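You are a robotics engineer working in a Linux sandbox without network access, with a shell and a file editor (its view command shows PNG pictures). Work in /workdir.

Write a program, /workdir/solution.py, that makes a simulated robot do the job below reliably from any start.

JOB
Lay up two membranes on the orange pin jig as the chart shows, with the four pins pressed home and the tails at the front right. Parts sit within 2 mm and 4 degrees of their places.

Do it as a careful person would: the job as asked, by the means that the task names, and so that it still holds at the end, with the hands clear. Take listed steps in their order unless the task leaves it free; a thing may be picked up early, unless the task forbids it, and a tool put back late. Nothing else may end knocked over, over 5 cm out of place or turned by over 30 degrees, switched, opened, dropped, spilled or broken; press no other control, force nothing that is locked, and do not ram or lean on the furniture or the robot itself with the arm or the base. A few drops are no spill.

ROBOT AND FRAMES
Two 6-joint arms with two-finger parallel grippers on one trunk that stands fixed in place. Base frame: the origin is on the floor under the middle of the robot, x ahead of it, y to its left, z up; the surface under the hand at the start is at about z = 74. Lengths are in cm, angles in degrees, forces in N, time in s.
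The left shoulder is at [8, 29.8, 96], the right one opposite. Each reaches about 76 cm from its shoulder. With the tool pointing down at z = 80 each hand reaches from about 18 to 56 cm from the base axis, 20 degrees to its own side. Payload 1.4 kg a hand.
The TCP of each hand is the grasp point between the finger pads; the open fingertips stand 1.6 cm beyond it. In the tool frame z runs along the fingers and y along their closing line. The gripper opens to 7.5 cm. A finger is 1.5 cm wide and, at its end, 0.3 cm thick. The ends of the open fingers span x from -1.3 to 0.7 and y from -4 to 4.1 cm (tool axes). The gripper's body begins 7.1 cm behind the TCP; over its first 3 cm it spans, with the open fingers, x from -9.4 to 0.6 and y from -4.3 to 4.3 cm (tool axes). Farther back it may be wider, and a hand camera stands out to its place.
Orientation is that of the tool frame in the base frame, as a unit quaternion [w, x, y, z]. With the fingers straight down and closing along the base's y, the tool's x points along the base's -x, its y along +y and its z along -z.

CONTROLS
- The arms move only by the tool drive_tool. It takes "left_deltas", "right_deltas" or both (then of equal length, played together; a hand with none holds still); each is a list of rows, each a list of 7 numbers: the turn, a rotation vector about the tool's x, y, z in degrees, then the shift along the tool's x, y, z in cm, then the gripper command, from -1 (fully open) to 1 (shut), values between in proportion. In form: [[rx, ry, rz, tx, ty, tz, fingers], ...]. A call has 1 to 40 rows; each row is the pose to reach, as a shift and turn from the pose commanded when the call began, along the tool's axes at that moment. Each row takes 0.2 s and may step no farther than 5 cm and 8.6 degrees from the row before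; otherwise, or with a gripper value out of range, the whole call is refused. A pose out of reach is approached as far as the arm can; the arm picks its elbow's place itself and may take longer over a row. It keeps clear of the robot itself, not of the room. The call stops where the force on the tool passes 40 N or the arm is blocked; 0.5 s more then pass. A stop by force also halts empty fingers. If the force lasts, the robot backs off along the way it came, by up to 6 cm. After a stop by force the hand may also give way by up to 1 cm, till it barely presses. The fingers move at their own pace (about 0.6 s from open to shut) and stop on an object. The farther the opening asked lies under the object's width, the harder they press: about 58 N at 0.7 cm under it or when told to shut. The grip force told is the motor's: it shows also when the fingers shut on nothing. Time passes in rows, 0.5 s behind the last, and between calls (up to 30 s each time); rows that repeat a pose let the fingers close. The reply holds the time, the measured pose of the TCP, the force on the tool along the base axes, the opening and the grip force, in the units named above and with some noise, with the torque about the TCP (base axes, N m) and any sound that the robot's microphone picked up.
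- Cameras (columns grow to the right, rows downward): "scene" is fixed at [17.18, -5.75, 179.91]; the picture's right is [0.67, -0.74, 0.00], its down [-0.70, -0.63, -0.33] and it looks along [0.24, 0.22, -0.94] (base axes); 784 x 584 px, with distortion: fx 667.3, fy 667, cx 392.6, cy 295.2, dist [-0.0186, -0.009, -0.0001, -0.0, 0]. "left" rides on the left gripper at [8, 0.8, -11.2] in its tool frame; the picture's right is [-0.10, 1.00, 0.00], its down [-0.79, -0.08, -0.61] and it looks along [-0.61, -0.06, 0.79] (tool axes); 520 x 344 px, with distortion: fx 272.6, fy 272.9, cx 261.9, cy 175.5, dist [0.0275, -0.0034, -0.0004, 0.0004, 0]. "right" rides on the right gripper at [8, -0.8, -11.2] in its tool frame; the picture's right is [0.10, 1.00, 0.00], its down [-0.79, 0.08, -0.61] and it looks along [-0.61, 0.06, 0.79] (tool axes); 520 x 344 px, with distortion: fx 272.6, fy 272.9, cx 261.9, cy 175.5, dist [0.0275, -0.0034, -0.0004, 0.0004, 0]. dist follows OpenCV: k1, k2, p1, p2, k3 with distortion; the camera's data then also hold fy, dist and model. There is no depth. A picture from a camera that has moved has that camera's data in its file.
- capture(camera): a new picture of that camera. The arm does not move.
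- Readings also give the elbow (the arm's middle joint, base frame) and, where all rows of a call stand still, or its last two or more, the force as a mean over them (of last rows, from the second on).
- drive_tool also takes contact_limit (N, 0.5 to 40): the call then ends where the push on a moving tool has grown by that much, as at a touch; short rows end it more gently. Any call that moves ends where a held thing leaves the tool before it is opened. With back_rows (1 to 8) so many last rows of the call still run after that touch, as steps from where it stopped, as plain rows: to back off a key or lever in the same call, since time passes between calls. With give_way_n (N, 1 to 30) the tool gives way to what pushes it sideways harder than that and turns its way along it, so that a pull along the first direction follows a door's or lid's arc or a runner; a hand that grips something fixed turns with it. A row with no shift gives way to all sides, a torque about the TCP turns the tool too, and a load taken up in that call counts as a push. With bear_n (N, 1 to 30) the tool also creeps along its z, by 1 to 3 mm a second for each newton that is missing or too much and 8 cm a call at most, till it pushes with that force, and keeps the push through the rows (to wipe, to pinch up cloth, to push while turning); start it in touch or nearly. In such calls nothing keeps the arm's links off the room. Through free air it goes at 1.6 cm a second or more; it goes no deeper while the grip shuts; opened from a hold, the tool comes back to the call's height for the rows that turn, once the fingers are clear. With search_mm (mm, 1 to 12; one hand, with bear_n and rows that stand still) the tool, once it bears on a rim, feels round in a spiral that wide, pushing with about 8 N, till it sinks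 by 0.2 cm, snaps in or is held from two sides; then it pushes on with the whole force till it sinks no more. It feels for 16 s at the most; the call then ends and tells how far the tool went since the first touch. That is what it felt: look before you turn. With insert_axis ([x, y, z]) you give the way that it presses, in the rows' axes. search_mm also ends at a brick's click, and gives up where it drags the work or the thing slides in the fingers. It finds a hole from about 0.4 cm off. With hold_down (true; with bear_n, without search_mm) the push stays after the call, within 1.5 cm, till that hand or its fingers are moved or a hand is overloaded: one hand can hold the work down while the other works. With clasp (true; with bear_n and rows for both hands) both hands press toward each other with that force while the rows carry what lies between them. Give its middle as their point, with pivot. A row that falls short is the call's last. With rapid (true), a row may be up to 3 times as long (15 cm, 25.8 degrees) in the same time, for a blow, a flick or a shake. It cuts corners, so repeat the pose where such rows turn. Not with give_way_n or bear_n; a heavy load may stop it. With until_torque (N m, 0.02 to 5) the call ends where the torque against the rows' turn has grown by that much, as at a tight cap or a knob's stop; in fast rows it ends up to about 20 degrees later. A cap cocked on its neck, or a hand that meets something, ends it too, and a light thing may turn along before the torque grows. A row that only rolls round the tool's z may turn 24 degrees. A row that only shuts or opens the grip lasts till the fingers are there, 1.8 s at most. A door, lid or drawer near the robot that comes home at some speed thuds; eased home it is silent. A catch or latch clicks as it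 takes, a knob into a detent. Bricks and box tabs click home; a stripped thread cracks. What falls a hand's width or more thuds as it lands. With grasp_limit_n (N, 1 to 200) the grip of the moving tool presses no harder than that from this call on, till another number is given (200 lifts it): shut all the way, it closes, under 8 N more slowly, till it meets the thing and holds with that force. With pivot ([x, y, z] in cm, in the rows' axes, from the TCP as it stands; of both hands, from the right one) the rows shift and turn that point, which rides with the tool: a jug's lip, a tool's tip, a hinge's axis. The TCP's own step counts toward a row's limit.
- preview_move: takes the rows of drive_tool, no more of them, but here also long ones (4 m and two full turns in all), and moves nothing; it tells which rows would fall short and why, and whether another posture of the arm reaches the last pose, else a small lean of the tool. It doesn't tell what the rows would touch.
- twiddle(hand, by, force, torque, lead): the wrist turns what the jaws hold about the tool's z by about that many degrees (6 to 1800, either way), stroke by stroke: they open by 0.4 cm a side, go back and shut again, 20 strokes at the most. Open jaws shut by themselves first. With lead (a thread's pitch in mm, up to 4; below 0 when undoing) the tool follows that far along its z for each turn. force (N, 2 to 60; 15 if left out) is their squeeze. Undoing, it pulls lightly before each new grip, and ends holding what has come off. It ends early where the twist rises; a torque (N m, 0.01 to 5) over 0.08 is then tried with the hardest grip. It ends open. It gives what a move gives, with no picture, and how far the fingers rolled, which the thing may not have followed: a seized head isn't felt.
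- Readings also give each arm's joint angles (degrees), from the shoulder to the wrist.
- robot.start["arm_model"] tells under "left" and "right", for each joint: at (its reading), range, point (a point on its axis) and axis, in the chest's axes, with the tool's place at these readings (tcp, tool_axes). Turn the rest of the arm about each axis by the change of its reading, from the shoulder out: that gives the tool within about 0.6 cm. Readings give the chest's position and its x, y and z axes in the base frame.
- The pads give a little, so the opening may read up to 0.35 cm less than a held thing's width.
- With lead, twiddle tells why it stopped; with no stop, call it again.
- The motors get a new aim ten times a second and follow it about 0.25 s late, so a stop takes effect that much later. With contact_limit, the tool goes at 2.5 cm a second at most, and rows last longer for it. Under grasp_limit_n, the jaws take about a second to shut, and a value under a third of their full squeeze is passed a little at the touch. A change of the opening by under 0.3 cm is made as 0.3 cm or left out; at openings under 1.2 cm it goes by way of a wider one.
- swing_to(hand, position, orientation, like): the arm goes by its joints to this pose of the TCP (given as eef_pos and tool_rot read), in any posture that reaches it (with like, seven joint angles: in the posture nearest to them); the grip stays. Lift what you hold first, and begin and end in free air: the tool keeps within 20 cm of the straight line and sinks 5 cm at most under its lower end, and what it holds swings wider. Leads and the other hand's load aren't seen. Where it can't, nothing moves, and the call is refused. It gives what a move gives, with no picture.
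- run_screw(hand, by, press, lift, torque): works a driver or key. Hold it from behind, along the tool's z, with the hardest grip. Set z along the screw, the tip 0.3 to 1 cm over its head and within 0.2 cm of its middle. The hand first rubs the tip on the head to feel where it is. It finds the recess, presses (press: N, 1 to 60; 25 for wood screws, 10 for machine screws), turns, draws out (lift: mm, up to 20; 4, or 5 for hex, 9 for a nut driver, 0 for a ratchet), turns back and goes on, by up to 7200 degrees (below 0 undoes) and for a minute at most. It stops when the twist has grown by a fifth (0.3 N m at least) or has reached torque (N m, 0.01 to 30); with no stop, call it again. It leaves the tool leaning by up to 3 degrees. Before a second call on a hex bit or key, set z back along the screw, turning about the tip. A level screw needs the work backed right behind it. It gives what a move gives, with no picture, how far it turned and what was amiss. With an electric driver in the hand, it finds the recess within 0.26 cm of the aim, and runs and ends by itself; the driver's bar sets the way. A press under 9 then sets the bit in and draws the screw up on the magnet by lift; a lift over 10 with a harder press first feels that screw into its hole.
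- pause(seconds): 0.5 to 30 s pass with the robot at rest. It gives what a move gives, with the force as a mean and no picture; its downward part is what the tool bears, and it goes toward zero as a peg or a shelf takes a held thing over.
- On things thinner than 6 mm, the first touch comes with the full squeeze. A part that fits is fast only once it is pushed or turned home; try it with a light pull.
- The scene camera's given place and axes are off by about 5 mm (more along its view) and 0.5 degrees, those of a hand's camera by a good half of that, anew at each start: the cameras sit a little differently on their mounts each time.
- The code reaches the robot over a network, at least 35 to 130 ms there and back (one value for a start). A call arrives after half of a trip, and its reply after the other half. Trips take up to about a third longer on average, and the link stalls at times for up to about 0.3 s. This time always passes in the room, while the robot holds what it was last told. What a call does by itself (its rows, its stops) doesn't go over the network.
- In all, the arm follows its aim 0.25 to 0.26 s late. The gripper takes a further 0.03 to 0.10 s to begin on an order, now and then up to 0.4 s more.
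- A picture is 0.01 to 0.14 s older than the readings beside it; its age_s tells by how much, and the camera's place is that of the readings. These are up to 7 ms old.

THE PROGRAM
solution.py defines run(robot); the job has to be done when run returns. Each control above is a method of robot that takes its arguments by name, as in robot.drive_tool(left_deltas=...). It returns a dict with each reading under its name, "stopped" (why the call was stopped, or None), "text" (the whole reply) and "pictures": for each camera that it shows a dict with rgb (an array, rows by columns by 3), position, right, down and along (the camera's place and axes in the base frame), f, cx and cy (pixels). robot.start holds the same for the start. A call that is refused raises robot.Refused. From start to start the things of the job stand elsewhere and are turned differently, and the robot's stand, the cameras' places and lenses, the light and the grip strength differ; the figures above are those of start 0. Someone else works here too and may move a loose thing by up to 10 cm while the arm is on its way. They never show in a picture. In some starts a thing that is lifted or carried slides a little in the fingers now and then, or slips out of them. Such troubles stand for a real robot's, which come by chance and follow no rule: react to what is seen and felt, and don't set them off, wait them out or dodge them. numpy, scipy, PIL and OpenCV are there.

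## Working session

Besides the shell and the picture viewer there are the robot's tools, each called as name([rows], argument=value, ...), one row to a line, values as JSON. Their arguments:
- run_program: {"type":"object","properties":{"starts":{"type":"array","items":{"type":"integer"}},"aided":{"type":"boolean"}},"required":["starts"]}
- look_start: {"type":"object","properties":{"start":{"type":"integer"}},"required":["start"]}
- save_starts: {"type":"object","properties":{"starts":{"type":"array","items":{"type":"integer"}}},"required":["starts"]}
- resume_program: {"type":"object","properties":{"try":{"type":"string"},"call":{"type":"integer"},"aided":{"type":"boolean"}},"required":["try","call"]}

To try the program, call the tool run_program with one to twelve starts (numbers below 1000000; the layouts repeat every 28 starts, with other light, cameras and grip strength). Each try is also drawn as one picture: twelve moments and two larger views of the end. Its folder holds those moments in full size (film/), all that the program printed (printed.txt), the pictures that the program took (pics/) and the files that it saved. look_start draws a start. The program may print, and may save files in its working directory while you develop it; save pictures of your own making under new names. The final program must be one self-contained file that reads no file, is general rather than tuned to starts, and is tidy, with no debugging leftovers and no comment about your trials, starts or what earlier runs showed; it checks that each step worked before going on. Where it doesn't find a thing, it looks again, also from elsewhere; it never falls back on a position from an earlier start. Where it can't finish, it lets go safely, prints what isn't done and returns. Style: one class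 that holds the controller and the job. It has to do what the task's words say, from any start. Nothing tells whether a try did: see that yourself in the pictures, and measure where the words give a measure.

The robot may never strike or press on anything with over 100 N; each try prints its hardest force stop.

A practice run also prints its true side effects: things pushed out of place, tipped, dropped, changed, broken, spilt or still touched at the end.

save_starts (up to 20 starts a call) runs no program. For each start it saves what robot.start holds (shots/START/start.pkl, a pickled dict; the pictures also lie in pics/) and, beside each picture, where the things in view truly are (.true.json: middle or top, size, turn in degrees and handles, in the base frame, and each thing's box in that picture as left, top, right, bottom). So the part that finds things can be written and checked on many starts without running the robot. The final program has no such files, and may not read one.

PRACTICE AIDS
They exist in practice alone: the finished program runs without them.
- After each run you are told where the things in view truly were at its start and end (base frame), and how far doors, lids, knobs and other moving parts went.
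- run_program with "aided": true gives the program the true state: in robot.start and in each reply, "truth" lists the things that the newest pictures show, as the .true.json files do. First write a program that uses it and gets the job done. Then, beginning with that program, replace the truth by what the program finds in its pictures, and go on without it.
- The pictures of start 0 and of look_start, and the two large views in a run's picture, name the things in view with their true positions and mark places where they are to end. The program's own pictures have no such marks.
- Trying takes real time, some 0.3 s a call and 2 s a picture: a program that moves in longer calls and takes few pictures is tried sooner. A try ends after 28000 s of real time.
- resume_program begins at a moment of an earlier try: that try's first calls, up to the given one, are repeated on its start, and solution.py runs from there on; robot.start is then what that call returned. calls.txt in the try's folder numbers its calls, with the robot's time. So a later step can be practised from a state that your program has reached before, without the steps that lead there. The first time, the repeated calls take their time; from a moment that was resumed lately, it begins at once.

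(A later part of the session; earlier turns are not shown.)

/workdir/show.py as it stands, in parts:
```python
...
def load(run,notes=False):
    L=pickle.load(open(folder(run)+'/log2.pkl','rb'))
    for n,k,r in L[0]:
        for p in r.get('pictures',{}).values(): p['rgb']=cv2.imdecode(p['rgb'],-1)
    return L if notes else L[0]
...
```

```bash
cd /workdir && ls runs | tail -8; cat stress.py; cut -c1-230 runs/041_start21/out.txt | grep -v "^   #" | tail -120
```

```text
040_start24
040_start7
041_start10
041_start15
041_start21
041_start27
041_start3
041_start8

# ---- practice only: let things fall at a random point of their first carry
DROP=@KINDS@
_drive=MembraneJob.drive
def _stress(self,hand,goal=None,width=None,step=3.5,wait=0,**o):
    if not hasattr(self,'rng'):
        self.rng=np.random.default_rng(int(abs(self.robot.start['left_eef_pos'][0]*100+self.robot.start['right_eef_pos'][1]*1000))+@SEED@); self.done=set()
    ld=hand.load
    if ld and ld.kind in DROP and goal is not None and not o:
        key=(ld.kind,sum(self.laid),len(self.pins))
        if key not in self.done and not hasattr(ld,'left'): ld.left=int(self.rng.integers(@LO@,@HI@)); self.done.add(key)
        if hasattr(ld,'left'):
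            path=poses_between(hand.arm,self.tool(hand),goal,step)
            if len(path)>=ld.left:
                _drive(self,hand,path[ld.left-1],None,step)
                if hand.load:
                    hand.load=None; w=self.opening(hand); _drive(self,hand,None,min(OPEN,w+1.2),wait=2); hand.load=ld
                    self.note('dropped',ld.kind,(self.tool(hand)@ld.frame)[:3,3]); _drive(self,hand,None,0,wait=3)
                    if hand.load: del ld.left
                return
            ld.left-=len(path)
    _drive(self,hand,goal,width,step,wait,**o)
MembraneJob.drive=_stress
206 pull [-0.02 -0.17  0.  ] -0.2
206 haul [-1.98 -2.52] -3
206 stroke jig left [0.   9.9  0.69] [-3.8 -1.6] 4.9
209 measure left jig fit 1.00 n 52 [1. 0. 0. 1.] tilt 1.3 d [ 0.    0.   -0.45] moved [-0.4  -0.17  0.  ] -0.3 at [52.87 18.64 75.2 ] -85
211 measure left jig fit 0.99 n 146 [1.   0.   1.   0.98] tilt 1.1 d [ 0.   -0.    0.46] moved [0.36 0.12 0.  ] 0.3 at [53.03 18.29 75.2 ] -85
213 measure left jig fit 0.97 n 178 [0.89 0.   0.   0.99] tilt 0.3 d [ 0.    0.   -0.04] moved [ 0.18 -0.02  0.  ] -0.1 at [53.02 18.11 75.2 ] -85
215 measure left jig fit 0.97 n 176 [0.89 0.   0.   0.99] tilt 0.2 d [ 0.    0.   -0.03] moved [ 0.08 -0.03  0.  ] -0.0 at [52.99 18.03 75.2 ] -85
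215 approached 3 -0.03 0.11 [ 0.23 -0.27 -0.13] False [-6.2, 1.4, 0.5]
216   force [9.6, -1.9, -2.0]
218 measure left jig fit 0.97 n 171 [0.94 0.   1.   0.98] tilt 0.4 d [ 0.    0.   -0.05] moved [ 0.2  -1.75  0.  ] -2.1 at [51.26 17.69 75.2 ] -87
218 pull [-1.73 -0.34  0.  ] -2.1
218 haul [-0.16 -1.95] -1
218 stroke jig left [-14.9  -0.    0.9] [-0.71 -3.05] 0.2
222 measure left jig fit 0.99 n 364 [1.   1.   0.98 0.99] tilt 1.3 d [ 0.    0.   -0.01] moved [-0.1 -0.2  0. ] 0.5 at [51.06 17.78 75.2 ] -87
224 measure left jig fit 0.99 n 298 [1.   1.   0.93 0.99] tilt 0.2 d [0.   0.   0.07] moved [-0.04  0.01  0.  ] -0.1 at [51.07 17.82 75.2 ] -87
226 measure left jig fit 0.99 n 240 [1.   0.97 0.97 0.99] tilt 0.1 d [-0.    0.   -0.02] moved [-0.04 -0.01  0.  ] 0.1 at [51.06 17.85 75.2 ] -87
226 approached 2 -0.12 0.06 [ 0.26 -0.17 -0.03] False [-2.5, 0.0, 2.0]
227   force [8.7, 1.9, -2.2]
229 measure left jig fit 1.00 n 339 [0.97 1.   1.   1.  ] tilt 0.2 d [-0.    0.   -0.12] moved [0.41 0.01 0.  ] 0.2 at [51.1  17.44 75.2 ] -87
229 pull [ 0.04 -0.41  0.  ] 0.2
229 haul [ 0.01 -1.7 ] -2
229 film plan green right 0 (5, 0.79, 180, 28, 10, True) False 14.5
233 measure right green fit 0.99 n 229 [0.99 0.98 1.   0.  ] tilt 7.0 d [0. 0. 0.] moved [0.24 2.69 3.24] 0.6 at [ 66.36 -13.81  79.15] -93
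235 measure right green fit 0.96 n 209 [0.89 1.   1.   0.  ] tilt 3.5 d [0. 0. 0.] moved [ 0.52 -2.19 -2.67] 0.1 at [ 64.47 -14.32  76.26] -93
235 slide [-6.99  0.33] 9.043190527549005 13.692036488247215 1
235 stroke green right [-0.   -2.7   1.69] [-6.99  0.33] 2.3
237 measure right green fit 1.00 n 243 [1. 1. 1. 0.] tilt 3.2 d [0. 0. 0.] moved [-0.19 -0.26  0.51] 0.0 at [ 64.2  -14.1   76.75] -93
239 measure right green fit 0.97 n 228 [0.93 1.   1.   0.  ] tilt 3.4 d [0. 0. 0.] moved [-0.23 -0.13 -0.09] -0.2 at [ 64.08 -13.87  76.65] -93
241 measure right green fit 0.95 n 208 [0.87 1.   1.   0.  ] tilt 6.2 d [0. 0. 0.] moved [-0.13 -0.12  0.11] 0.1 at [ 63.97 -13.73  76.75] -93
243 measure failed right green (np.float64(0.36548223350253806), np.int64(72))
246 measure right green fit 0.96 n 206 [0.88 1.   1.   0.  ] tilt 3.6 d [0. 0. 0.] moved [ 0.55  0.43 -0.51] -0.1 at [ 64.42 -14.32  76.31] -93
246 slide [-6.99  0.34] 9.01218488328337 13.491724677047095 0
246 stroke green right [-0.   -2.7   1.69] [-6.99  0.34] 2.3
248 measure right green fit 1.00 n 243 [1. 1. 1. 0.] tilt 3.4 d [0. 0. 0.] moved [-0.17 -0.26  0.4 ] -0.1 at [ 64.15 -14.12  76.69] -93
250 measure right green fit 0.98 n 229 [0.94 1.   1.   0.  ] tilt 3.2 d [0. 0. 0.] moved [-0.31 -0.19  0.01] 0.1 at [ 63.97 -13.8   76.68] -93
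252 measure right green fit 0.98 n 209 [0.95 0.99 1.   0.  ] tilt 11.8 d [0. 0. 0.] moved [-0.09 -0.18  0.2 ] 0.0 at [ 63.78 -13.7   76.86] -93
254 measure failed right green (np.float64(0.40789473684210525), np.int64(93))
257 measure right green fit 0.96 n 206 [0.89 0.99 1.   0.  ] tilt 3.7 d [0. 0. 0.] moved [ 0.55  0.33 -0.67] -0.1 at [ 64.21 -14.29  76.3 ] -93
257 slide [-6.99  0.34] 8.963785405311995 13.060350102885673 0
257 stroke green right [ 1.5  -0.8   1.69] [-6.99  0.34] 2.3
259 measure right green fit 1.00 n 223 [1. 1. 1. 0.] tilt 3.3 d [0. 0. 0.] moved [-0.21 -0.18  0.34] 0.3 at [ 64.02 -14.06  76.62] -93
261 measure right green fit 1.00 n 243 [1. 1. 1. 0.] tilt 3.4 d [0. 0. 0.] moved [-0.18 -0.15 -0.05] -0.1 at [ 63.88 -13.87  76.56] -93
263 measure right green fit 0.99 n 225 [0.98 1.   1.   0.  ] tilt 3.5 d [0. 0. 0.] moved [-0.09 -0.08 -0.05] 0.1 at [ 63.8  -13.79  76.51] -93
263 approached 2 0.12 0.15 [-0.07 -0.06  0.09] False [-2.5, -1.3, 3.9]
265   force [8.1, -0.1, 2.8]
267 measure right green fit 0.87 n 195 [0.63 0.99 1.   0.  ] tilt 20.5 d [0. 0. 0.] moved [-0.4  -3.59 -0.29] -0.4 at [ 60.25 -13.25  76.06] -93
267 pull [-3.56  0.54 -0.45] -0.4
267 slide [-0.35 -6.99] 9.67322294454735 inf 0
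267 stroke green right [ 1.5 -1.9  1.9] [-0.35 -6.99] 1.3
270 measure right green fit 0.98 n 237 [0.93 1.   1.   0.  ] tilt 20.3 d [0. 0. 0.] moved [ 0.29  0.23 -0.48] -0.1 at [ 60.62 -13.57  75.69] -93
272 measure right green fit 0.98 n 218 [0.94 1.   1.   0.  ] tilt 20.7 d [0. 0. 0.] moved [-0.14 -0.22 -0.02] 0.1 at [ 60.42 -13.43  75.6 ] -93
274 measure right green fit 0.94 n 190 [0.84 1.   1.   0.  ] tilt 20.4 d [0. 0. 0.] moved [-0.35 -0.16  0.09] 0.1 at [ 60.26 -13.06  75.61] -93
276 measure right green fit 0.94 n 192 [0.84 0.99 1.   0.  ] tilt 20.6 d [0. 0. 0.] moved [0.05 0.05 0.04] -0.0 at [ 60.29 -13.12  75.67] -93
276 approached 3 -0.02 0.14 [-0.09  0.08 -0.09] False [-4.8, -1.7, -0.7]
278   force [5.2, 5.1, 7.9]
280 measure right green fit 0.99 n 213 [0.96 1.   1.   0.  ] tilt 21.2 d [0. 0. 0.] moved [ 4.76  1.1  -0.61] -1.6 at [ 61.29 -17.94  75.67] -95
280 pull [ 1.   -4.82  0.  ] -1.6
280 slide [-0.25 -2.99] 10.42547359130617 11.953221143592447 0
280 stroke green right [-1.5 -1.9  1.9] [-0.25 -2.99] 0.5
283 measure right green fit 0.98 n 239 [0.95 1.   1.   0.  ] tilt 20.6 d [0. 0. 0.] moved [0.17 0.39 0.13] -0.3 at [ 61.59 -18.12  75.94] -95
285 measure right green fit 0.98 n 220 [0.94 1.   1.   0.  ] tilt 20.8 d [0. 0. 0.] moved [-0.1  -0.25 -0.12] -0.3 at [ 61.41 -18.01  75.74] -95
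287 measure right green fit 0.92 n 185 [0.77 0.99 1.   0.  ] tilt 20.6 d [0. 0. 0.] moved [-0.38 -0.14  0.07] 0.3 at [ 61.29 -17.61  75.74] -95
289 measure right green fit 0.89 n 178 [0.7  0.98 1.   0.  ] tilt 20.4 d [0. 0. 0.] moved [-0.11 -0.06  0.08] 0.1 at [ 61.21 -17.49  75.78] -95
291 measure right green fit 0.87 n 168 [0.63 0.99 1.   0.  ] tilt 20.5 d [0. 0. 0.] moved [0.02 0.03 0.05] -0.1 at [ 61.22 -17.5   75.84] -95
291 approached 4 -0.20 0.24 [-0.46  0.15 -0.11] False [4.7, 1.5, 0.0]
293   force [3.6, 5.8, 8.2]
295 measure right green fit 0.98 n 215 [0.95 1.   1.   0.  ] tilt 20.9 d [0. 0. 0.] moved [ 0.84  0.31 -0.15] -0.3 at [ 61.48 -18.37  75.84] -95
295 pull [ 0.27 -0.86 -0.  ] -0.3
295 film plan green right 0 (5, 0.55, 180, 28, 0, False) True 12.4
298 measure right green fit 1.00 n 223 [1. 1. 1. 0.] tilt 21.3 d [0. 0. 0.] moved [0.85 0.14 0.11] -0.1 at [ 61.5  -19.22  76.03] -96
300 measure right green fit 0.96 n 226 [1.   0.92 1.   0.  ] tilt 21.2 d [0. 0. 0.] moved [-0.2  -0.3  -0.03] -0.0 at [ 61.25 -18.99  75.88] -96
302 measure right green fit 0.88 n 211 [0.96 0.79 1.   0.  ] tilt 19.9 d [0. 0. 0.] moved [-0.41 -0.3  -0.27] 0.4 at [ 61.1  -18.59  75.5 ] -95
304 measure right green fit 0.89 n 214 [0.94 0.83 1.   0.  ] tilt 19.9 d [0. 0. 0.] moved [-0.17 -0.19 -0.25] 0.1 at [ 61.02 -18.42  75.19] -95
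304 approached 3 1.12 0.44 [ 1.02 -0.15  0.67] True [-8.1, -6.4, 28.4]
308 measure right green fit 0.92 n 205 [0.77 1.   1.   0.  ] tilt 20.7 d [0. 0. 0.] moved [0.36 0.93 0.22] -0.5 at [ 61.79 -18.82  75.73] -95
308 film plan green right 0 (5, 0.69, 180, 28, 0, True) True 12.4
310 measure right green fit 1.00 n 226 [1. 1. 1. 0.] tilt 21.2 d [0. 0. 0.] moved [ 0.37 -0.08  0.33] 0.1 at [ 61.56 -19.16  76.02] -96
312 measure right green fit 0.95 n 228 [1.   0.91 1.   0.  ] tilt 21.3 d [0. 0. 0.] moved [-0.15 -0.34 -0.03] 0.1 at [ 61.27 -18.99  75.87] -95
314 measure right green fit 0.88 n 213 [0.99 0.79 1.   0.  ] tilt 20.1 d [0. 0. 0.] moved [-0.47 -0.28 -0.21] 0.3 at [ 61.12 -18.52  75.55] -95
316 measure right green fit 0.92 n 221 [0.98 0.86 1.   0.  ] tilt 19.8 d [0. 0. 0.] moved [-0.78  0.46 -0.31] 0.5 at [ 61.72 -17.8   75.38] -95
316 approached 3 1.03 0.60 [ 2.41 -0.46 -0.41] True [-6.4, -3.8, 20.2]
320 measure right green fit 0.91 n 203 [0.74 1.   1.   0.  ] tilt 20.4 d [0. 0. 0.] moved [0.32 0.29 0.11] -1.0 at [ 61.93 -18.13  75.6 ] -95
320 film plan green right 0 (5, 0.55, 180, 28, 0, False) True 12.4
323 measure right green fit 0.98 n 226 [1.   0.97 1.   0.  ] tilt 19.9 d [0. 0. 0.] moved [ 0.37 -0.16  0.3 ] 0.3 at [ 61.64 -18.47  75.84] -95
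325 measure right green fit 0.94 n 226 [0.99 0.9  1.   0.  ] tilt 19.7 d [0. 0. 0.] moved [-0.16 -0.19 -0.01] -0.2 at [ 61.48 -18.3   75.75] -95
327 measure right green fit 0.88 n 211 [0.98 0.79 1.   0.  ] tilt 18.7 d [0. 0. 0.] moved [-0.49 -0.29 -0.22] 0.3 at [ 61.33 -17.81  75.43] -95
329 measure right green fit 0.91 n 210 [1.   0.85 0.94 0.  ] tilt 19.9 d [0. 0. 0.] moved [-0.06  0.96  0.01] 7.8 at [ 62.24 -17.82  75.74] -88
331 measure right green fit 0.90 n 212 [1.   0.83 0.97 0.  ] tilt 19.8 d [0. 0. 0.] moved [ 0.34  0.02 -0.23] 0.1 at [ 62.35 -18.17  75.57] -88
331 approached 4 0.51 1.21 [ 1.37 -2.16 -0.72] True [-2.8, 1.6, 16.6]
335 measure right green fit 0.85 n 198 [0.57 0.99 1.   0.  ] tilt 18.0 d [0. 0. 0.] moved [ 0.35 -1.39  0.41] -9.9 at [ 60.92 -18.59  75.54] -97
335 film plan green right 0 (5, 0.55, 180, 28, 0, False) True 12.4
338 measure right green fit 0.98 n 226 [0.99 0.98 1.   0.  ] tilt 18.1 d [0. 0. 0.] moved [ 0.38 -0.26  0.19] -0.0 at [ 60.57 -18.92  75.66] -97
340 measure right green fit 0.91 n 218 [0.91 0.88 1.   0.  ] tilt 17.8 d [0. 0. 0.] moved [-0.35 -0.27  0.02] 0.1 at [ 60.35 -18.55  75.58] -97
342 measure right green fit 0.85 n 201 [0.9  0.79 0.97 0.  ] tilt 17.2 d [0. 0. 0.] moved [-0.27 -0.24 -0.21] 0.1 at [ 60.22 -18.27  75.3 ] -97
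344 measure right green fit 0.89 n 211 [0.96 0.83 1.   0.  ] tilt 17.5 d [0. 0. 0.] moved [-0.16 -0.09 -0.2 ] 0.1 at [ 60.22 -18.12  75.07] -97
344 approached 3 1.23 0.76 [ 1.46 -0.59 -0.04] True [-6.6, -3.7, 24.5]
348 measure right green fit 0.88 n 207 [0.66 0.99 1.   0.  ] tilt 19.9 d [0. 0. 0.] moved [0.4  0.28 0.32] -1.6 at [ 60.35 -18.51  75.48] -98
348 film plan green right 0 (5, 0.65, 180, 28, 0, True) True 12.4
351 measure right green fit 0.97 n 223 [0.96 0.98 1.   0.  ] tilt 18.7 d [0. 0. 0.] moved [ 0.27 -0.16  0.35] 0.2 at [ 60.04 -18.73  75.76] -98
353 measure right green fit 0.95 n 226 [1.  0.9 1.  0. ] tilt 18.4 d [0. 0. 0.] moved [-0.13 -0.19 -0.  ] -0.1 at [ 59.88 -18.58  75.69] -98
355 measure right green fit 0.87 n 206 [0.95 0.79 1.   0.  ] tilt 17.5 d [0. 0. 0.] moved [-0.3  -0.24 -0.14] 0.2 at [ 59.73 -18.27  75.47] -98
357 measure right green fit 0.88 n 208 [0.95 0.8  1.   0.  ] tilt 17.5 d [0. 0. 0.] moved [-0.17 -0.18 -0.22] 0.0 at [ 59.65 -18.1   75.2 ] -98
357 approached 3 0.98 0.75 [ 1.63 -0.38 -0.4 ] True [-3.3, -4.2, 19.8]
361 measure right green fit 0.90 n 215 [0.71 1.   1.   0.  ] tilt 18.0 d [0. 0. 0.] moved [0.41 0.1  0.15] -1.7 at [ 59.64 -18.5   75.39] -100
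361 film plan green right 0 (5, 0.17, 180, 28, 0, True) True 12.0
363 measure right green fit 0.99 n 220 [1.   0.98 1.   0.  ] tilt 18.6 d [0. 0. 0.] moved [0.37 0.04 0.47] -0.1 at [ 59.48 -18.83  75.86] -100
365 measure right green fit 0.95 n 225 [0.93 0.94 1.   0.  ] tilt 18.1 d [0. 0. 0.] moved [-0.22 -0.29 -0.1 ] -0.0 at [ 59.27 -18.57  75.67] -100
367 measure right green fit 0.85 n 201 [0.87 0.79 1.   0.  ] tilt 17.3 d [0. 0. 0.] moved [-0.3  -0.27 -0.05] 0.2 at [ 59.08 -18.24  75.52] -100
369 measure right green fit 0.84 n 199 [0.85 0.79 1.   0.  ] tilt 17.1 d [0. 0. 0.] moved [-0.15 -0.11 -0.01] -0.0 at [ 59.01 -18.07  75.47] -100
369 approached 3 0.59 0.91 [ 1.92 -0.16 -1.04] True [4.3, -2.1, 7.3]
373 measure right green fit 0.90 n 218 [0.71 1.   1.   0.  ] tilt 17.8 d [0. 0. 0.] moved [ 0.39  0.28 -0.19] -1.1 at [ 59.27 -18.51  75.39] -101
373 film plan green right 0 (5, 0.21, 180, 28, 0, True) True 12.0
375 measure right green fit 0.98 n 225 [1.   0.97 1.   0.  ] tilt 18.4 d [0. 0. 0.] moved [ 0.26 -0.05  0.43] 0.1 at [ 59.05 -18.72  75.79] -101
377 measure right green fit 0.95 n 226 [0.96 0.93 1.   0.  ] tilt 18.1 d [0. 0. 0.] moved [-0.12 -0.24 -0.03] -0.0 at [ 58.86 -18.57  75.69] -101
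379 measure right green fit 0.88 n 207 [0.9  0.84 0.97 0.  ] tilt 17.3 d [0. 0. 0.] moved [-0.42 -0.34 -0.05] 0.2 at [ 58.63 -18.11  75.51] -101
381 measure right green fit 0.85 n 201 [0.92 0.76 1.   0.  ] tilt 17.0 d [0. 0. 0.] moved [-0.13 -0.12 -0.1 ] 0.1 at [ 58.57 -17.97  75.38] -100
381 approached 3 0.65 0.94 [ 1.76 -0.14 -1.13] True [-0.8, -3.3, 9.3]
385 measure right green fit 0.86 n 209 [0.6 1.  1.  0. ] tilt 3.5 d [0. 0. 0.] moved [ 0.4  0.1 -0.8] -1.2 at [ 58.82 -18.45  74.66] -102
Not finished: a green film could not be laid
cpu 90
```

```bash
cd /workdir && cut -c1-210 runs/041_start21/out.txt | grep -v "^   #" | awk '$1>=95 && $1<=206' | grep -v -E "over bush|pecked|pressed|holes|load " | tail -80; grep -l "ease rest" runs/*_start21/out.txt
```

```text
101 measure left jig fit 1.00 n 296 [1.   1.   0.97 0.  ] tilt 0.1 d [0.   0.   0.01] moved [ 0.08 -0.01  0.  ] -0.0 at [54.23 18.65 75.2 ] -89
103 measure left jig fit 1.00 n 283 [1.   1.   0.97 0.  ] tilt 0.0 d [ 0.   -0.    0.01] moved [-0.03  0.02  0.  ] 0.0 at [54.25 18.68 75.2 ] -89
105 measure left jig fit 1.00 n 280 [1.   1.   0.97 0.  ] tilt 0.1 d [ 0.  0. -0.] moved [ 0.01 -0.03  0.  ] 0.0 at [54.22 18.67 75.2 ] -89
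107 measure left jig fit 1.00 n 280 [1.   1.   0.97 0.  ] tilt 0.0 d [0.   0.   0.05] moved [0.   0.01 0.  ] 0.0 at [54.23 18.67 75.2 ] -89
109 measure left jig fit 1.00 n 276 [1.   1.   0.97 0.  ] tilt 0.1 d [0.   0.   0.01] moved [-0.01 -0.02  0.  ] -0.1 at [54.22 18.68 75.2 ] -89
111 ease rest [-3.72 -2.15] 5.580296244199109
111 stroke green left [-0.   -4.91  0.25] [-4.33 -2.5 ] 1.2
114 measure left green fit 0.96 n 222 [0.88 1.   1.   0.  ] tilt 1.5 d [0. 0. 0.] moved [-0.04 -0.19  0.15] -0.5 at [51.36 52.84 76.2 ] -74
116 measure left green fit 0.93 n 169 [0.82 1.   1.   0.  ] tilt 1.4 d [0. 0. 0.] moved [ 0.05 -0.08 -0.02] -0.1 at [51.29 52.77 76.17] -74
118 measure left green fit 0.93 n 145 [0.82 1.   1.   0.  ] tilt 1.4 d [0. 0. 0.] moved [-0.09 -0.03 -0.04] 0.0 at [51.24 52.84 76.14] -74
118 approached 2 0.08 0.14 [ 0.15 -0.01 -0.31] False [2.8, 2.2, 4.1]
120   force [3.4, 3.3, 15.0]
122 measure left green fit 0.93 n 151 [0.81 1.   1.   0.  ] tilt 1.5 d [0. 0. 0.] moved [ 0.55 -2.61  0.16] 0.2 at [48.89 51.58 76.24] -73
122 pull [-2.35 -1.27  0.1 ] 0.2
122 film plan green left 1 (0, 0.55, 180, 0, 0, False) False 4.4
125 measure left green fit 1.00 n 198 [1. 1. 1. 0.] tilt 1.1 d [0. 0. 0.] moved [-0.08 -0.43 -0.05] 0.4 at [48.46 51.53 76.18] -73
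127 measure left green fit 1.00 n 200 [1. 1. 1. 0.] tilt 1.1 d [0. 0. 0.] moved [-0.07 -0.08  0.02] 0.1 at [48.37 51.57 76.2 ] -73
129 measure left green fit 1.00 n 201 [1. 1. 1. 0.] tilt 1.0 d [0. 0. 0.] moved [ 0.08 -0.01  0.02] -0.1 at [48.38 51.5  76.22] -73
129 approached 2 -0.06 0.10 [ 0.14 -0.14 -0.06] False [0.2, -1.3, 2.7]
135 measure left jig fit 0.98 n 144 [1.   1.   0.79 0.  ] tilt 0.4 d [-0.    0.    0.05] moved [-0.3  -0.33  0.  ] 0.5 at [53.87 18.97 75.2 ] -88
137 measure left jig fit 0.99 n 149 [1.  1.  0.8 0. ] tilt 0.5 d [ 0.   -0.   -0.19] moved [0.03 0.02 0.  ] 0.1 at [53.89 18.94 75.2 ] -88
139 measure left jig fit 0.99 n 152 [1.  1.  0.8 0. ] tilt 0.2 d [ 0.    0.   -0.01] moved [ 0.07 -0.03  0.  ] -0.1 at [53.87 18.87 75.2 ] -88
141 dropped green [58.08 20.23 77.19]
142 slipped green 0.0 [57.81 20.31 77.75]
145 measure left jig fit 0.70 n 295 [1.   0.5  0.94 0.  ] tilt 0.5 d [0.   0.   0.06] moved [0.1  0.27 0.  ] -0.5 at [54.14 18.78 75.2 ] -89
145   laid? 0 0 (np.float64(0.91), 174, array([0.97, 1.  , 0.44, 0.  ]), array([ 0.14, -0.21, -0.19]), np.True_, False)
145   laid? 1.9 0 (np.float64(0.23), -200, array([0.39, 0.13, 0.22, 0.  ]), array([ 0.24, -0.19,  1.82]), np.True_, False)
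145   laid? 0 1.9 (np.float64(0.35), -110, array([0.45, 0.25, 0.53, 0.  ]), array([ 0.22, -0.04,  2.03]), np.True_, False)
145   laid? 1.9 1.9 (np.float64(0.4), -103, array([0.68, 0.25, 0.31, 0.  ]), array([0.17, 1.75, 1.78]), np.True_, False)
145 laid green fit 0.91 [ 0.14 -0.21 -0.19] 
145 ease rest [-4.15 -1.11] inf
145 stroke clear right [ 0.29 -4.79  0.25] [-4.83 -1.29] 2.3
148 measure right clear fit 0.97 n 183 [0.98 0.96 1.   0.  ] tilt 3.1 d [0. 0. 0.] moved [0.78 1.06 0.23] 0.7 at [ 57.99 -12.51  76.28] -94
150 measure right clear fit 0.99 n 142 [1.   0.99 1.   0.  ] tilt 3.2 d [0. 0. 0.] moved [-0.13 -0.11  0.01] -0.5 at [ 57.89 -12.37  76.29] -94
152 measure right clear fit 0.98 n 122 [1.   0.96 1.   0.  ] tilt 3.0 d [0. 0. 0.] moved [-0.17 -0.11 -0.  ] 0.3 at [ 57.79 -12.19  76.28] -94
154 measure right clear fit 0.98 n 122 [1.   0.96 1.   0.  ] tilt 2.9 d [0. 0. 0.] moved [-0.07 -0.05 -0.05] 0.1 at [ 57.75 -12.12  76.23] -94
156 measure right clear fit 0.98 n 122 [1.   0.96 1.   0.  ] tilt 2.7 d [0. 0. 0.] moved [-0.   -0.02 -0.02] -0.1 at [ 57.73 -12.12  76.21] -94
156 approached 4 0.07 0.22 [ 0.48 -0.25 -0.07] False [5.4, 1.2, 3.4]
158   force [4.7, 0.2, 14.5]
160 measure right clear fit 0.96 n 129 [0.95 0.95 1.   0.  ] tilt 2.8 d [0. 0. 0.] moved [ 0.64 -2.22  0.2 ] 0.8 at [ 55.47 -12.6   76.34] -93
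160 pull [-2.26 -0.48  0.13] 0.8
160 ease rest [-2.42 -0.65] 23.0985710462966
160 stroke clear right [ 0.  -5.1  0.3] [-3.09 -0.83] 1.1
164 measure right clear fit 0.99 n 191 [0.98 0.99 1.   0.  ] tilt 2.5 d [0. 0. 0.] moved [ 0.02 -0.09 -0.44] -0.4 at [ 55.39 -12.62  75.9 ] -93
166 measure right clear fit 0.99 n 183 [1.   0.98 1.   0.  ] tilt 2.4 d [0. 0. 0.] moved [ 0.06 -0.03 -0.1 ] -0.2 at [ 55.36 -12.68  75.8 ] -94
168 measure right clear fit 0.98 n 170 [1.   0.97 1.   0.  ] tilt 2.1 d [0. 0. 0.] moved [-0.06 -0.08 -0.04] -0.0 at [ 55.29 -12.62  75.76] -94
168 approached 2 -0.06 0.12 [ 0.32  0.33 -0.44] False [-3.0, -0.3, 3.0]
170   force [2.5, 3.2, 18.8]
172 measure right clear fit 0.99 n 192 [1.   0.98 1.   0.  ] tilt 2.1 d [0. 0. 0.] moved [ 0.25 -0.53  0.16] 0.3 at [ 54.74 -12.83  75.9 ] -94
172 pull [-0.55 -0.21  0.15] 0.3
172 ease rest [-1.68 -0.45] 20.939956766070694
172 stroke clear right [-0.  -5.1  0.3] [-2.35 -0.63] 1.1
176 measure right clear fit 0.98 n 186 [0.96 0.99 1.   0.  ] tilt 2.9 d [0. 0. 0.] moved [ 0.13  0.14 -0.03] 0.2 at [ 54.87 -12.97  75.88] -93
178 measure right clear fit 0.98 n 181 [1.   0.98 1.   0.  ] tilt 2.6 d [0. 0. 0.] moved [-0.05 -0.09 -0.07] -0.2 at [ 54.78 -12.92  75.8 ] -94
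180 measure right clear fit 0.98 n 169 [1.   0.97 1.   0.  ] tilt 2.4 d [0. 0. 0.] moved [-0.12 -0.05  0.01] 0.1 at [ 54.74 -12.79  75.81] -93
180 approached 2 -0.02 0.16 [ 0.3  -0.06  0.11] False [-0.3, -0.8, 1.1]
182   force [1.9, 4.0, 19.8]
184 measure right clear fit 0.99 n 190 [0.98 0.99 1.   0.  ] tilt 2.3 d [0. 0. 0.] moved [ 0.08 -0.02  0.1 ] -0.1 at [ 54.71 -12.87  75.91] -93
184 pull [-0.03 -0.07  0.1 ] -0.1
184 ease jig [-3.04 -3.04]
184 haul [-3.04 -3.04] -0
184 stroke jig left [-10.7    9.9    0.69] [-3.88 -1.37] 5.2
189 measure left jig fit 1.00 n 46 [1. 0. 0. 1.] tilt 0.6 d [ 0.   -0.   -0.29] moved [-0.57 -0.33  0.  ] -1.2 at [53.8  19.35 75.2 ] -90
191 measure left jig fit 0.99 n 103 [1.   0.   1.   0.98] tilt 1.3 d [0.   0.   0.36] moved [0.11 0.47 0.  ] 1.3 at [54.27 19.24 75.2 ] -88
193 measure left jig fit 0.93 n 105 [0.97 0.   0.82 0.94] tilt 0.4 d [ 0.    0.   -0.03] moved [ 0.27 -0.04  0.  ] -0.1 at [54.24 18.96 75.2 ] -89
193 approached 2 0.08 0.11 [0.84 0.03 0.1 ] False [0.9, 0.6, 1.8]
194   force [9.9, 2.1, -1.5]
196 measure left jig fit 0.97 n 149 [1.   0.   0.91 0.96] tilt 0.4 d [ 0.    0.   -0.05] moved [ 0.36 -1.11  0.  ] 3.4 at [53.14 18.57 75.2 ] -85
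196 pull [-1.1  -0.39  0.  ] 3.4
196 haul [-2.03 -2.83] -3
196 stroke jig left [-14.9    5.7    0.69] [-0.93 -4.01] 2.0
199 measure left jig fit 0.96 n 134 [1.   0.   1.   0.95] tilt 0.3 d [0.   0.   0.02] moved [ 0.18 -0.09  0.  ] -0.0 at [53.06 18.39 75.2 ] -85
201 measure left jig fit 0.93 n 138 [0.97 0.   0.95 0.91] tilt 0.2 d [0.   0.   0.08] moved [0.01 0.12 0.  ] 0.1 at [53.19 18.38 75.2 ] -85
203 measure left jig fit 0.90 n 126 [0.95 0.   0.95 0.86] tilt 0.2 d [0.   0.   0.01] moved [-0.05 -0.08  0.  ] 0.1 at [53.1  18.42 75.2 ] -85
203 approached 2 0.04 0.05 [ 0.57 -0.44  0.27] False [0.9, 0.5, 1.7]
204   force [7.1, 4.6, -0.7]
206 measure left jig fit 0.93 n 203 [1.   0.   0.8  0.94] tilt 0.5 d [ 0.    0.   -0.02] moved [ 0.17 -0.03  0.  ] -0.2 at [53.08 18.26 75.2 ] -85
206 pull [-0.02 -0.17  0.  ] -0.2
206 haul [-1.98 -2.52] -3
206 stroke jig left [0.   9.9  0.69] [-3.8 -1.6] 4.9
runs/025_start21/out.txt
runs/026_start21/out.txt
runs/027_start21/out.txt
runs/041_start21/out.txt
```

```bash
cd /workdir && cat t31.py; cat chk.py; ls runs | grep start21; cat shots/21/pics/*scene*.true.json | python3 -c "
import json,sys
d=json.load(sys.stdin)
for t in (d if isinstance(d,list) else d.get('things',d)): print(t)
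" | cut -c1-260
```

```text
from solution import *
from show import load
from t3 import toolpose,tpose,NAMES
import sys
L,N=load(sys.argv[1],True); kind=sys.argv[2]; lo,hi=map(int,sys.argv[3:5]); h=sys.argv[5]
last=None
for i in range(lo,hi):
    n,k,r=L[i]
    if n=='drive_tool' and ('bear_n' in k):
        T=toolpose(r,h); print('   ',i,'press',len(k[h+'_deltas']),T[:3,3],'tilt %.0f'%tilt_of(T@DOWN),'w',r[h+'_width'],r[h+'_force'],r['stopped'] or '')
    for j,m in enumerate(N[:-1]):
        if m[0]==i and m[1]=='measure':
            F=[f for kk,f in N[j+1][3] if kk==kind]; F0=[f for kk,f in m[3] if kk==kind]
            ch=[f for f in F if not any(np.allclose(f,g) for g in F0)]
            if ch:
                f=ch[0]; J=[f for kk,f in m[3] if kk=='jig'][0]; g=inv(J)@f
                T=r.get('truth'); T=T['things'] if isinstance(T,dict) else T or []
                t=[(x['centre'],x['foot_top_z'],x['yaw']) for x in T if NAMES.get(x['name'])==kind]
                t=min(t,key=lambda x:norm(np.array(x[0][:2])-f[:2,3]),default=None); tj=[(x['centre'][:2],x['yaw']) for x in T if x['name']=='pin jig']
                print(i,g[:3,3],'yaw %.0f'%yaw_of(g),'slope x %.0f y %.0f'%tuple(np.degrees(np.arcsin(g[2,:2]))),t,tj)
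"""python3 chk.py RUN : judge the end state of aided runs from the log's last truth, and list events"""
import sys,glob,re,numpy as np
for f in sorted(glob.glob('/workdir/runs/%03d_start*'%int(sys.argv[1])),key=lambda f:int(f.split('start')[1])):
    L=open(f+'/out.txt').read().split('\n'); ev=[]; n=0
    for l in L:
        w=l.split()
        if len(w)<2: continue
        if w[0].isdigit(): n=int(w[0])
        if w[1] in('slipped','empty','slide','dropped','lying','examine'): ev.append('%s:%s'%(w[0],w[1]+('-'+w[2] if w[1] in('slipped','dropped','examine') else '')))
        elif w[1]=='ease': ev.append('%s:ease-%s'%(w[0],w[2]))
        elif w[1]=='measure' and w[2]=='failed': ev.append(w[0]+':mf')
        elif w[1]=='pressed' and w[2]=='False': ev.append(w[0]+':nosnap')
        elif w[1]=='laid' and ('[]' in l): ev.append(w[0]+':notlaid')
        elif w[0]=='#' and 'out of reach' in l: ev.append(w[1]+':oor')
        elif w[0]=='#' and 'force' in l and 'bears' not in l: ev.append(w[1]+':FORCE')
        elif l.startswith(('Not','Trace')): ev.append(l[:60])
    print(f.split('/')[-1],n,L[-2],'pecks',sum(' pecked' in l for l in L),'plans',sum(' film plan' in l for l in L),' '.join(ev[:30]))
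022_start21
024_start21
025_start21
026_start21
027_start21
041_start21
{'name': 'pin jig', 'centre': [53.5, 19.0, 74.6], 'size': [26.0, 17.6, 1.2], 'yaw': -90.0, 'tilt': 0, 'foot_top_z': [74.0, 75.2], 'box': [269, 257, 458, 394]}
{'name': 'clear keypad film', 'centre': [43.9, 47.8, 76.0], 'size': [21.8, 5.6, 0.1], 'yaw': -73.0, 'tilt': 0, 'foot_top_z': [76.0, 76.1], 'box': [128, 255, 249, 302]}
{'name': 'green keypad film', 'centre': [52.6, 50.4, 76.0], 'size': [21.8, 5.6, 0.1], 'yaw': -73.0, 'tilt': 0, 'foot_top_z': [76.0, 76.1], 'box': [154, 222, 271, 266]}
{'name': 'white spacer film', 'centre': [60.7, 54.8, 76.0], 'size': [18.0, 5.6, 0.1], 'yaw': -73.0, 'tilt': 0, 'foot_top_z': [76.0, 76.1], 'box': [179, 193, 228, 221]}
{'name': 'white spacer film', 'centre': [48.7, -11.5, 76.0], 'size': [18.0, 5.6, 0.1], 'yaw': -94.0, 'tilt': 0, 'foot_top_z': [76.0, 76.1], 'box': [455, 380, 581, 469]}
{'name': 'clear keypad film', 'centre': [57.5, -14.1, 76.0], 'size': [21.8, 5.6, 0.1], 'yaw': -94.0, 'tilt': 0, 'foot_top_z': [76.0, 76.1], 'box': [489, 344, 624, 440]}
{'name': 'green keypad film', 'centre': [66.5, -14.8, 76.0], 'size': [21.8, 5.6, 0.1], 'yaw': -94.0, 'tilt': 0, 'foot_top_z': [76.0, 76.1], 'box': [521, 312, 652, 399]}
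{'name': 'register pin', 'centre': [38.1, 15.4, 75.7], 'size': [0.8, 0.8, 3.0], 'yaw': -86.0, 'tilt': 0, 'foot_top_z': [74.2, 77.2], 'box': [320, 382, 325, 394]}
{'name': 'register pin', 'centre': [38.3, 12.0, 75.7], 'size': [0.8, 0.8, 3.0], 'yaw': -86.0, 'tilt': 0, 'foot_top_z': [74.2, 77.2], 'box': [338, 392, 344, 403]}
{'name': 'register pin', 'centre': [38.5, 8.6, 75.7], 'size': [0.8, 0.8, 3.0], 'yaw': -86.0, 'tilt': 0, 'foot_top_z': [74.2, 77.2], 'box': [358, 401, 364, 412]}
{'name': 'register pin', 'centre': [38.8, 5.2, 75.7], 'size': [0.8, 0.8, 3.0], 'yaw': -86.0, 'tilt': 0, 'foot_top_z': [74.2, 77.2], 'box': [379, 411, 384, 422]}
{'name': 'pin block', 'centre': [38.4, 10.3, 74.6], 'size': [14.0, 4.0, 1.2], 'yaw': -86.0, 'tilt': 0, 'foot_top_z': [74.0, 75.2], 'box': [305, 377, 399, 439]}
{'name': 'film rest', 'centre': [52.0, 52.2, 75.0], 'size': [15.0, 23.0, 2.0], 'yaw': -73.0, 'tilt': 0, 'foot_top_z': [74.0, 76.0], 'box': [138, 200, 241, 303]}
```

```bash
cd /workdir && for r in 025 027; do grep -E "ease|pull|stroke|force|film plan" runs/${r}_start21/out.txt | cut -c1-150; done; grep -h -A12 "ease rest" runs/03[0-9]_start*/out.txt runs/041_start{3,8,10,15,27}/out.txt 2>/dev/null | grep -E "stroke|pull" | cut -c1-120 | head -60
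```

```text
143 film plan green left 1 (0, 0, 0, 5) False 4.3
167 ease rest [-4.15 -1.11] inf
167 stroke green right [ -0.   -13.92   0.25] [-4.15 -1.11] 2.0
175 ease rest [-4.15 -1.11] inf
175 stroke green right [  0.   -14.92   0.3 ] [-4.15 -1.11] 0.6
190 pull [-1.88 -0.53 -0.17] 1.0 [-4.11 -0.35] 2.9380043283610577
190 ease jig [-3.04 -3.04] 15.326641051951126
190 stroke jig left [-0.09 -0.4   1.55] [-3.04 -3.04] 2.0
205 pull [-0.17 -0.47  0.  ] -0.1 [-3.04 -3.04] -6.187026481570618e-20
205 ease jig [-3.04 -3.04] 14.54347867317083
205 stroke jig left [-0.1  -0.4   1.55] [-3.04 -3.04] 1.0
218 pull [-0.23 -0.46  0.  ] -0.0 [-3.04 -3.04] -3.0081660216844554e-17
218 ease jig [-3.04 -3.04] 14.157573733913154
218 stroke jig left [-0.1  -0.4   1.55] [-3.04 -3.04] 1.0
231 pull [-0.15 -0.46  0.  ] -0.1 [-3.04 -3.04] -1.0465072384225509e-17
231 ease jig [-2.15 -3.72] 13.76609594564503
231 stroke jig left [-0.1  -0.4   1.55] [-2.15 -3.72] 1.0
244 pull [-0.07 -0.46  0.  ] -0.1 [-2.15 -3.72] 1.0475239474408031e-17
244 ease jig [-2.15 -3.72] 13.363310226202579
244 stroke jig left [-0.11 -0.4   1.55] [-2.15 -3.72] 1.0
257 pull [-0.07 -0.52  0.  ] 0.0 [-2.15 -3.72] 1.4074121868070762e-19
257 ease jig [-2.15 -3.72] 12.732967349497752
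257 stroke jig left [-0.11 -0.4   1.55] [-2.15 -3.72] 1.0
270 pull [-0.14 -0.59  0.  ] -0.2 [-2.15 -3.72] 2.6741826809653327e-18
270 ease jig [-2.15 -3.72] 12.435477350180301
270 stroke jig left [-0.11 -0.4   1.55] [-2.15 -3.72] 1.0
283 pull [-0.25 -1.2   0.  ] -0.2 [-2.15 -3.72] -7.747831472306767e-19
283 film plan green right 0 (5, 180, 28, 10) False 12.2
288 film plan green right 0 (5, 180, 28, 10) False 15.1
319 film plan white left 1 (-5, 0, 28, 5) False 7.0
347 ease rest [-3.72 -2.15] inf
347 stroke white left [ -0.   -13.64   0.3 ] [-3.72 -2.15] 1.0
358 pull [-2.04 -0.68  0.13] 0.2 [-3.91 -1.57] 2.57116240722971
119 ease rest [-3.72 -2.15] 5.164594265311858
119 stroke green left [ 0.07 -5.    0.25] [-4.33 -2.5 ] 1.2
128   force [2.2, 2.7, 14.9]
130 pull [-2.12 -1.32  0.08] 0.0
130 film plan green left 1 (0, 0.55, 180, 0, 0) False 4.7
152 ease rest [-4.15 -1.11] inf
152 stroke clear right [ 0.28 -4.69  0.25] [-4.83 -1.29] 2.3
165   force [3.0, -1.3, 15.9]
167 pull [-2.25 -0.51  0.2 ] 0.3
167 ease rest [-1.93 -0.52] 18.220372530291268
167 stroke clear right [-0.46 -5.25  0.16] [-2.6 -0.7] 1.1
181   force [3.7, 2.3, 19.9]
183 pull [-0.02 -0.32  0.22] -0.3
183 ease jig [-3.04 -3.04] 18.00373196231041
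183 stroke jig left [-10.7    9.9    0.69] [-3.89 -1.35] 5.7
193   force [11.9, 1.4, -1.6]
195 pull [-1.06 -0.71  0.  ] 3.7
195 stroke jig left [-14.9    5.7    0.69] [-0.92 -4.02] 2.0
203   force [0.9, 3.5, -1.4]
205 pull [ 0.08 -0.13  0.  ] 0.2
205 stroke jig left [-14.9    5.7    0.69] [-0.92 -4.01] 2.0
213   force [-6.9, 2.7, 0.3]
215 pull [ 0.01 -0.3   0.  ] 0.1
215 stroke jig left [0.   9.9  0.69] [-3.8  -1.58] 5.7
226   force [1.4, 1.1, -1.3]
228 pull [-1.8  -0.38  0.  ] -2.2
228 stroke jig left [-14.9  -0.    0.9] [ 0.14 -3.2 ] 0.3
237   force [-0.2, 4.1, 0.7]
239 pull [ 0.05 -0.59  0.  ] 0.1
239 film plan green right 0 (5, 0.85, 180, 28, 10) False 12.4
264 film plan white left 1 (-5, 0.85, 0, 28, 0) False 6.3
294 ease rest [-1.57 -0.9 ] 11.65622728939923
294 stroke white left [  0.08 -14.05   0.25] [-2.17 -1.25] 1.2
304 film plan white left 0 (0, 0.85, 0, 0, 10) False 8.3
325 film plan clear left 1 (0, 0.85, 180, 0, 0) False 1.7
352 film plan clear right 0 (5, 0.85, 180, 28, 5) False 8.5
147 stroke clear right [ 0.13 -4.37  0.3 ] [-5.  0.] 1.2
154 stroke clear right [-0.58 -4.31  1.03] [-4.3  0. ] 0.2
157 stroke clear right [-0.36 -4.32  0.31] [-3.6  0. ] 0.2
166 stroke clear right [-0.66 -4.58  0.94] [-2.9  0. ] 0.2
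168 stroke jig left [-14.9    5.7    0.69] [-1.22 -3.93] 3.3
179 pull [-0.05 -0.23  0.  ] -0.1
230 stroke white left [2.83 3.57 0.25] [-4.83 -1.29] 2.1
257 stroke clear left [-0.04  5.31  0.3 ] [-5.  0.] 1.1
269 pull [-2.6  -0.1   0.04] 1.4
155 stroke clear right [0.   4.09 0.25] [-5.  0.] 2.2
166 pull [-3.24  0.02  0.07] -0.1
213 stroke white left [-0.  -5.1  0.3] [-5.  0.] 1.4
225 pull [-2.38 -0.13  0.09] -0.1
183 stroke clear right [-0.    4.09  0.25] [-4.83 -1.29] 2.1
198 pull [-3.   -0.92  0.1 ] 0.1
188 stroke white left [ 0.   -5.51  0.25] [-4.83 -1.29] 2.0
200 pull [-2.11 -0.55  0.15] -0.4
200 stroke white left [ 0.   -4.91  0.25] [-2.99 -0.8 ] 1.0
211 pull [-0.45 -0.23  0.13] -0.5
211 stroke white left [ 0.   -4.91  0.25] [-2.48 -0.66] 1.1
223 pull [-0.   -0.2   0.13] -0.3
304 stroke clear right [-0.    4.09  0.25] [-4.83 -1.29] 2.1
319 pull [-2.96 -0.62  0.09] 0.5
365 stroke clear left [0.  5.1 0.3] [-4.83 -1.29] 0.2
378 pull [-1.97 -0.51  0.11] 1.6
378 stroke clear left [0.  5.1 0.3] [-2.99 -0.8 ] 0.2
391 pull [-0.31  0.05  0.1 ] 0.6
391 stroke clear left [0.  5.1 0.3] [-2.5  -0.67] 0.2
402 pull [-0.04  0.13  0.13] 0.1
```

```bash
cd /workdir && cat t26.py; python3 t26.py 41_21 right 154 172; grep -E "^   #" runs/041_start21/out.txt | awk '$2>=156 && $2<=184' | cut -c1-260
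```

```text
from solution import *
from show import load
from t3 import toolpose
import sys
L,N=load(sys.argv[1],True); h=sys.argv[2]
arm=arm_geometry(L[0][2]['arm_model'][h],np.array(L[0][2]['chest position']))
print(arm.ranges.T)
for i in range(int(sys.argv[3]),int(sys.argv[4])):
    n,k,r=L[i]
    if n=='drive_tool':
        T=toolpose(r,h); print(i,r['t'],len(k.get(h+'_deltas',[])),T[:3,3],wrist_angles(arm,T),np.array(r[h+'_joint angles']),'%.1f'%joints_for(arm,T)[1],r[h+'_width'],r[h+'_force'])
[[-148.  -88.    2.  -88.    2. -118.]
 [ 173.  118.  175.   88.  178.  118.]]
155 189.0 2 [ 53.13 -11.22  76.65] [ 21.62  19.74   5.05 -18.53] [ 21.7  54.8   0.   73.5  31.9  85.  -18.5] 23.3 0.0 [5.4, 1.2, 3.4]
157 191.1 6 [ 53.05 -11.23  76.3 ] [ 21.68  19.38   4.92 -18.47] [ 21.7  55.3   0.   73.3  32.   85.  -18.5] 23.1 0.0 [-3.2, -1.8, 19.8]
158 193.9 11 [ 52.25 -11.27  76.5 ] [ 22.51  29.12   3.29 -18.3 ] [ 22.5  46.7   0.   92.2  12.   86.7 -18.3] 40.0 0.0 [4.7, 0.2, 14.5]
159 195.5 5 [ 49.44 -11.97  77.97] [ 22.59  19.55   4.43 -17.89] [ 22.6  45.8   0.   87.2  27.5  85.5 -17.9] 35.2 0.0 [-0.2, 0.0, -2.6]
161 197.2 2 [ 49.48 -12.07  83.89] [ 22.41  19.32   4.6  -17.95] [ 22.4  40.4   0.   82.1  38.2  85.4 -17.9] 30.4 0.0 [-0.3, 0.5, -3.6]
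162 199.8 10 [ 50.45 -11.21  84.65] [ 27.08   5.95   0.88 -59.15] [ 27.1  52.3   0.   59.   62.8  89.1 -59.1] 13.3 0.0 [4.7, 2.4, 0.6]
163 200.6 1 [ 50.21 -11.33  83.79] [ 27.37   5.23   0.06 -59.22] [ 27.4  52.8   0.   60.2  61.9  89.9 -59.2] 14.0 0.0 [0.7, -0.2, 1.3]
165 202.5 5 [ 50.32 -11.41  78.55] [ 27.18   5.2    0.18 -59.24] [ 27.2  56.4   0.   65.6  52.7  89.9 -59.3] 17.4 0.0 [-2.3, -1.3, 1.1]
167 203.9 3 [ 50.29 -11.39  76.13] [ 27.22   5.2    0.18 -59.2 ] [ 27.2  58.7   0.   67.   49.1  89.9 -59.2] 18.4 0.0 [-3.0, -0.3, 3.0]
169 206.0 6 [ 50.24 -11.48  75.83] [ 27.31   4.85  -0.28 -59.22] [ 27.4  59.2   0.   66.9  49.1  90.3 -59.2] 18.3 0.0 [0.6, 1.5, 19.1]
170 208.0 7 [ 49.63 -11.57  75.85] [ 28.16  10.68  -2.06 -58.94] [ 28.2  52.6   0.   80.4  36.4  92.1 -58.9] 29.0 0.0 [2.5, 3.2, 18.8]
171 209.6 5 [ 48.17 -12.03  77.95] [ 27.76   5.23   0.03 -58.99] [ 27.8  51.6   0.   76.3  46.8  90.  -59. ] 25.4 0.0 [-0.4, 0.7, -2.9]
```

```bash
cd /workdir && cat ed.py; cat show.py; grep -E "laid |dropped|slipped|empty|film plan" runs/041_start27/out.txt | cut -c1-150; grep -E " laid " runs/041_start8/out.txt | cut -c1-120
```

```text
def sub(f,a,b,n=1):
    s=open(f).read(); assert s.count(a)>=1,(f,a); assert n==0 or s.count(a)==n,(a,s.count(a)); open(f,'w').write(s.replace(a,b))
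def method(f,name,new):
    """replace a whole function or method"""
    import re
    s=open(f).read(); m=re.search(r'^( *)def %s\(.*?(?=^\1(?:def |@|# ---)|^\S|\Z)'%name,s,re.S|re.M) if new.startswith(' ') or not new else re.search(r'^def %s\(.*?\n(?=^\S|\Z)'%name,s,re.S|re.M)
    assert m,name
    old=m.group(0); tail=old[len(old.rstrip('\n')):]
    open(f,'w').write(s[:m.start()]+(new.rstrip('\n')+tail if new else '')+s[m.end():])
V,A,J='p1_vision.py','p2_arm.py','p3_job.py'
# python3 show.py RUN[_START] cols scale [crop x0,y0,x1,y1] idx...
import sys,pickle,glob,numpy as np,cv2
def folder(run):
    a=str(run).split('_'); return glob.glob(f'/workdir/runs/{int(a[0]):03d}_start{a[1] if len(a)>1 else "*"}')[0]
def load(run,notes=False):
    L=pickle.load(open(folder(run)+'/log2.pkl','rb'))
    for n,k,r in L[0]:
        for p in r.get('pictures',{}).values(): p['rgb']=cv2.imdecode(p['rgb'],-1)
    return L if notes else L[0]
def grid(ims,cols,out='/workdir/pics/a.png'):
    h=max(i.shape[0] for i in ims); w=max(i.shape[1] for i in ims)
    M=np.zeros((h*((len(ims)+cols-1)//cols),w*cols,3),np.uint8)
    for k,i in enumerate(ims): M[h*(k//cols):h*(k//cols)+i.shape[0],w*(k%cols):w*(k%cols)+i.shape[1]]=i
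    cv2.imwrite(out,M[...,::-1])
if __name__=='__main__':
    L=load(sys.argv[1]); cols=int(sys.argv[2]); sc=float(sys.argv[3]); a=sys.argv[4:]; crop=None
    if ',' in a[0]: crop=list(map(int,a.pop(0).split(',')))
    ims=[]
    for i in a:
        if ':' in i: r,i=i.split(':'); L=load(r)
        i=int(i)
        while L[i][0]!='capture': i+=1
        im=np.array(list(L[i][2]['pictures'].values())[0]['rgb'])
        if crop: im=im[crop[1]:crop[3],crop[0]:crop[2]]
        im=cv2.resize(im,None,fx=sc,fy=sc,interpolation=cv2.INTER_CUBIC if sc>=1 else cv2.INTER_AREA); cv2.putText(im,str(i),(3,16),0,.55,(255,255,0),2); ims.append(im)
    grid(ims,cols)
238 film plan green left 1 (0, 0.85, 180, 0, 0, False) False 0.0
255 dropped green [50.33 31.83 79.66]
256 slipped green 0.0 [50.44 31.85 80.5 ]
259 film plan green left 1 (0, 0.85, 180, 0, 0, True) True 1.0
267 empty grip 0.62
274 film plan green left 1 (-2.5, 0.85, 0, 0, 0, False) True 0.8
304 laid green fit 0.92 [ 0.07 -0.09  0.28] 
319 film plan green right 0 (2.5, 0.85, 180, 28, 0, False) False 5.5
341 dropped green [45.12 15.43 77.34]
342 slipped green 0.0 [44.96 11.79 77.37]
345 laid green fit 0.92 [ 0.09 -0.05  0.11] 
345 film plan white left 1 (0, 0.85, 180, 10, 0, False) False 1.3
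356 film plan white left 1 (5, 0.85, 180, 0, -5, False) True 4.6
402 film plan white left 1 (5, 0.85, 180, 10, 0, False) True 5.2
422 film plan white left 1 (5, 0.85, 180, 10, 0, False) True 5.2
431 film plan white left 1 (5, 0.85, 180, 10, 0, False) True 5.2
448 dropped white [50.54 27.07 81.42]
449 slipped white 0.0 [45.91 28.75 83.21]
451 film plan white left 1 (2.5, 0.14, 180, 0, 0, True) True 1.9
481 laid white fit 0.00 None []
484 laid white fit 0.00 None []
487 film plan white left 1 (0, 0.85, 180, 0, 0, False) True 0.0
510 laid white fit 0.96 [ 0.08 -0.14 -0.12] 
510 film plan white left 0 (-2.5, 0.85, 0, 28, 0, False) False 3.6
526 dropped white [45.11 15.17 79.93]
527 slipped white 0.0 [44.93 18.37 80.37]
530 laid white fit 0.95 [0.21 1.1  1.34] 
533 laid white fit 0.93 [0.3  1.33 1.51] 
536 film plan white left 0 (0, 0.02, 0, 0, 0, True) True 1.0
566 laid white fit 0.96 [0.09 0.01 0.02] 
566 film plan clear left 1 (0, 0.85, 180, 0, 0, False) False 0.0
580 dropped clear [53.81 15.47 78.69]
581 slipped clear 0.0 [53.87 15.56 79.49]
584 laid clear fit 0.84 [ 0.2  -0.38 -0.04] 
584 film plan clear right 0 (2.5, 0.85, 180, 28, 0, False) False 4.3
601 dropped clear [47.71 -5.52 80.01]
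602 slipped clear 0.0 [48.04 -8.68 80.7 ]
605 film plan clear left 0 (-2.5, 0.85, 0, 10, 0, False) True 1.8
631 laid clear fit 0.70 [0.3  0.04 0.66] 
136 laid green fit 0.99 [0.43 1.12 1.72] 
139 laid green fit 0.98 [0.39 1.17 1.6 ] 
167 laid green fit 0.91 [ 0.07 -0.15 -0.06] 
187 laid green fit 0.91 [ 0.08 -0.13 -0.07] 
228 laid white fit 0.94 [0.12 0.05 0.25] 
272 laid white fit 0.95 [ 0.03 -0.06  0.03] 
314 laid clear fit 0.70 [ 0.17 -0.07  0.52] 
356 laid clear fit 0.72 [ 0.31 -0.58 -0.1 ] 
```

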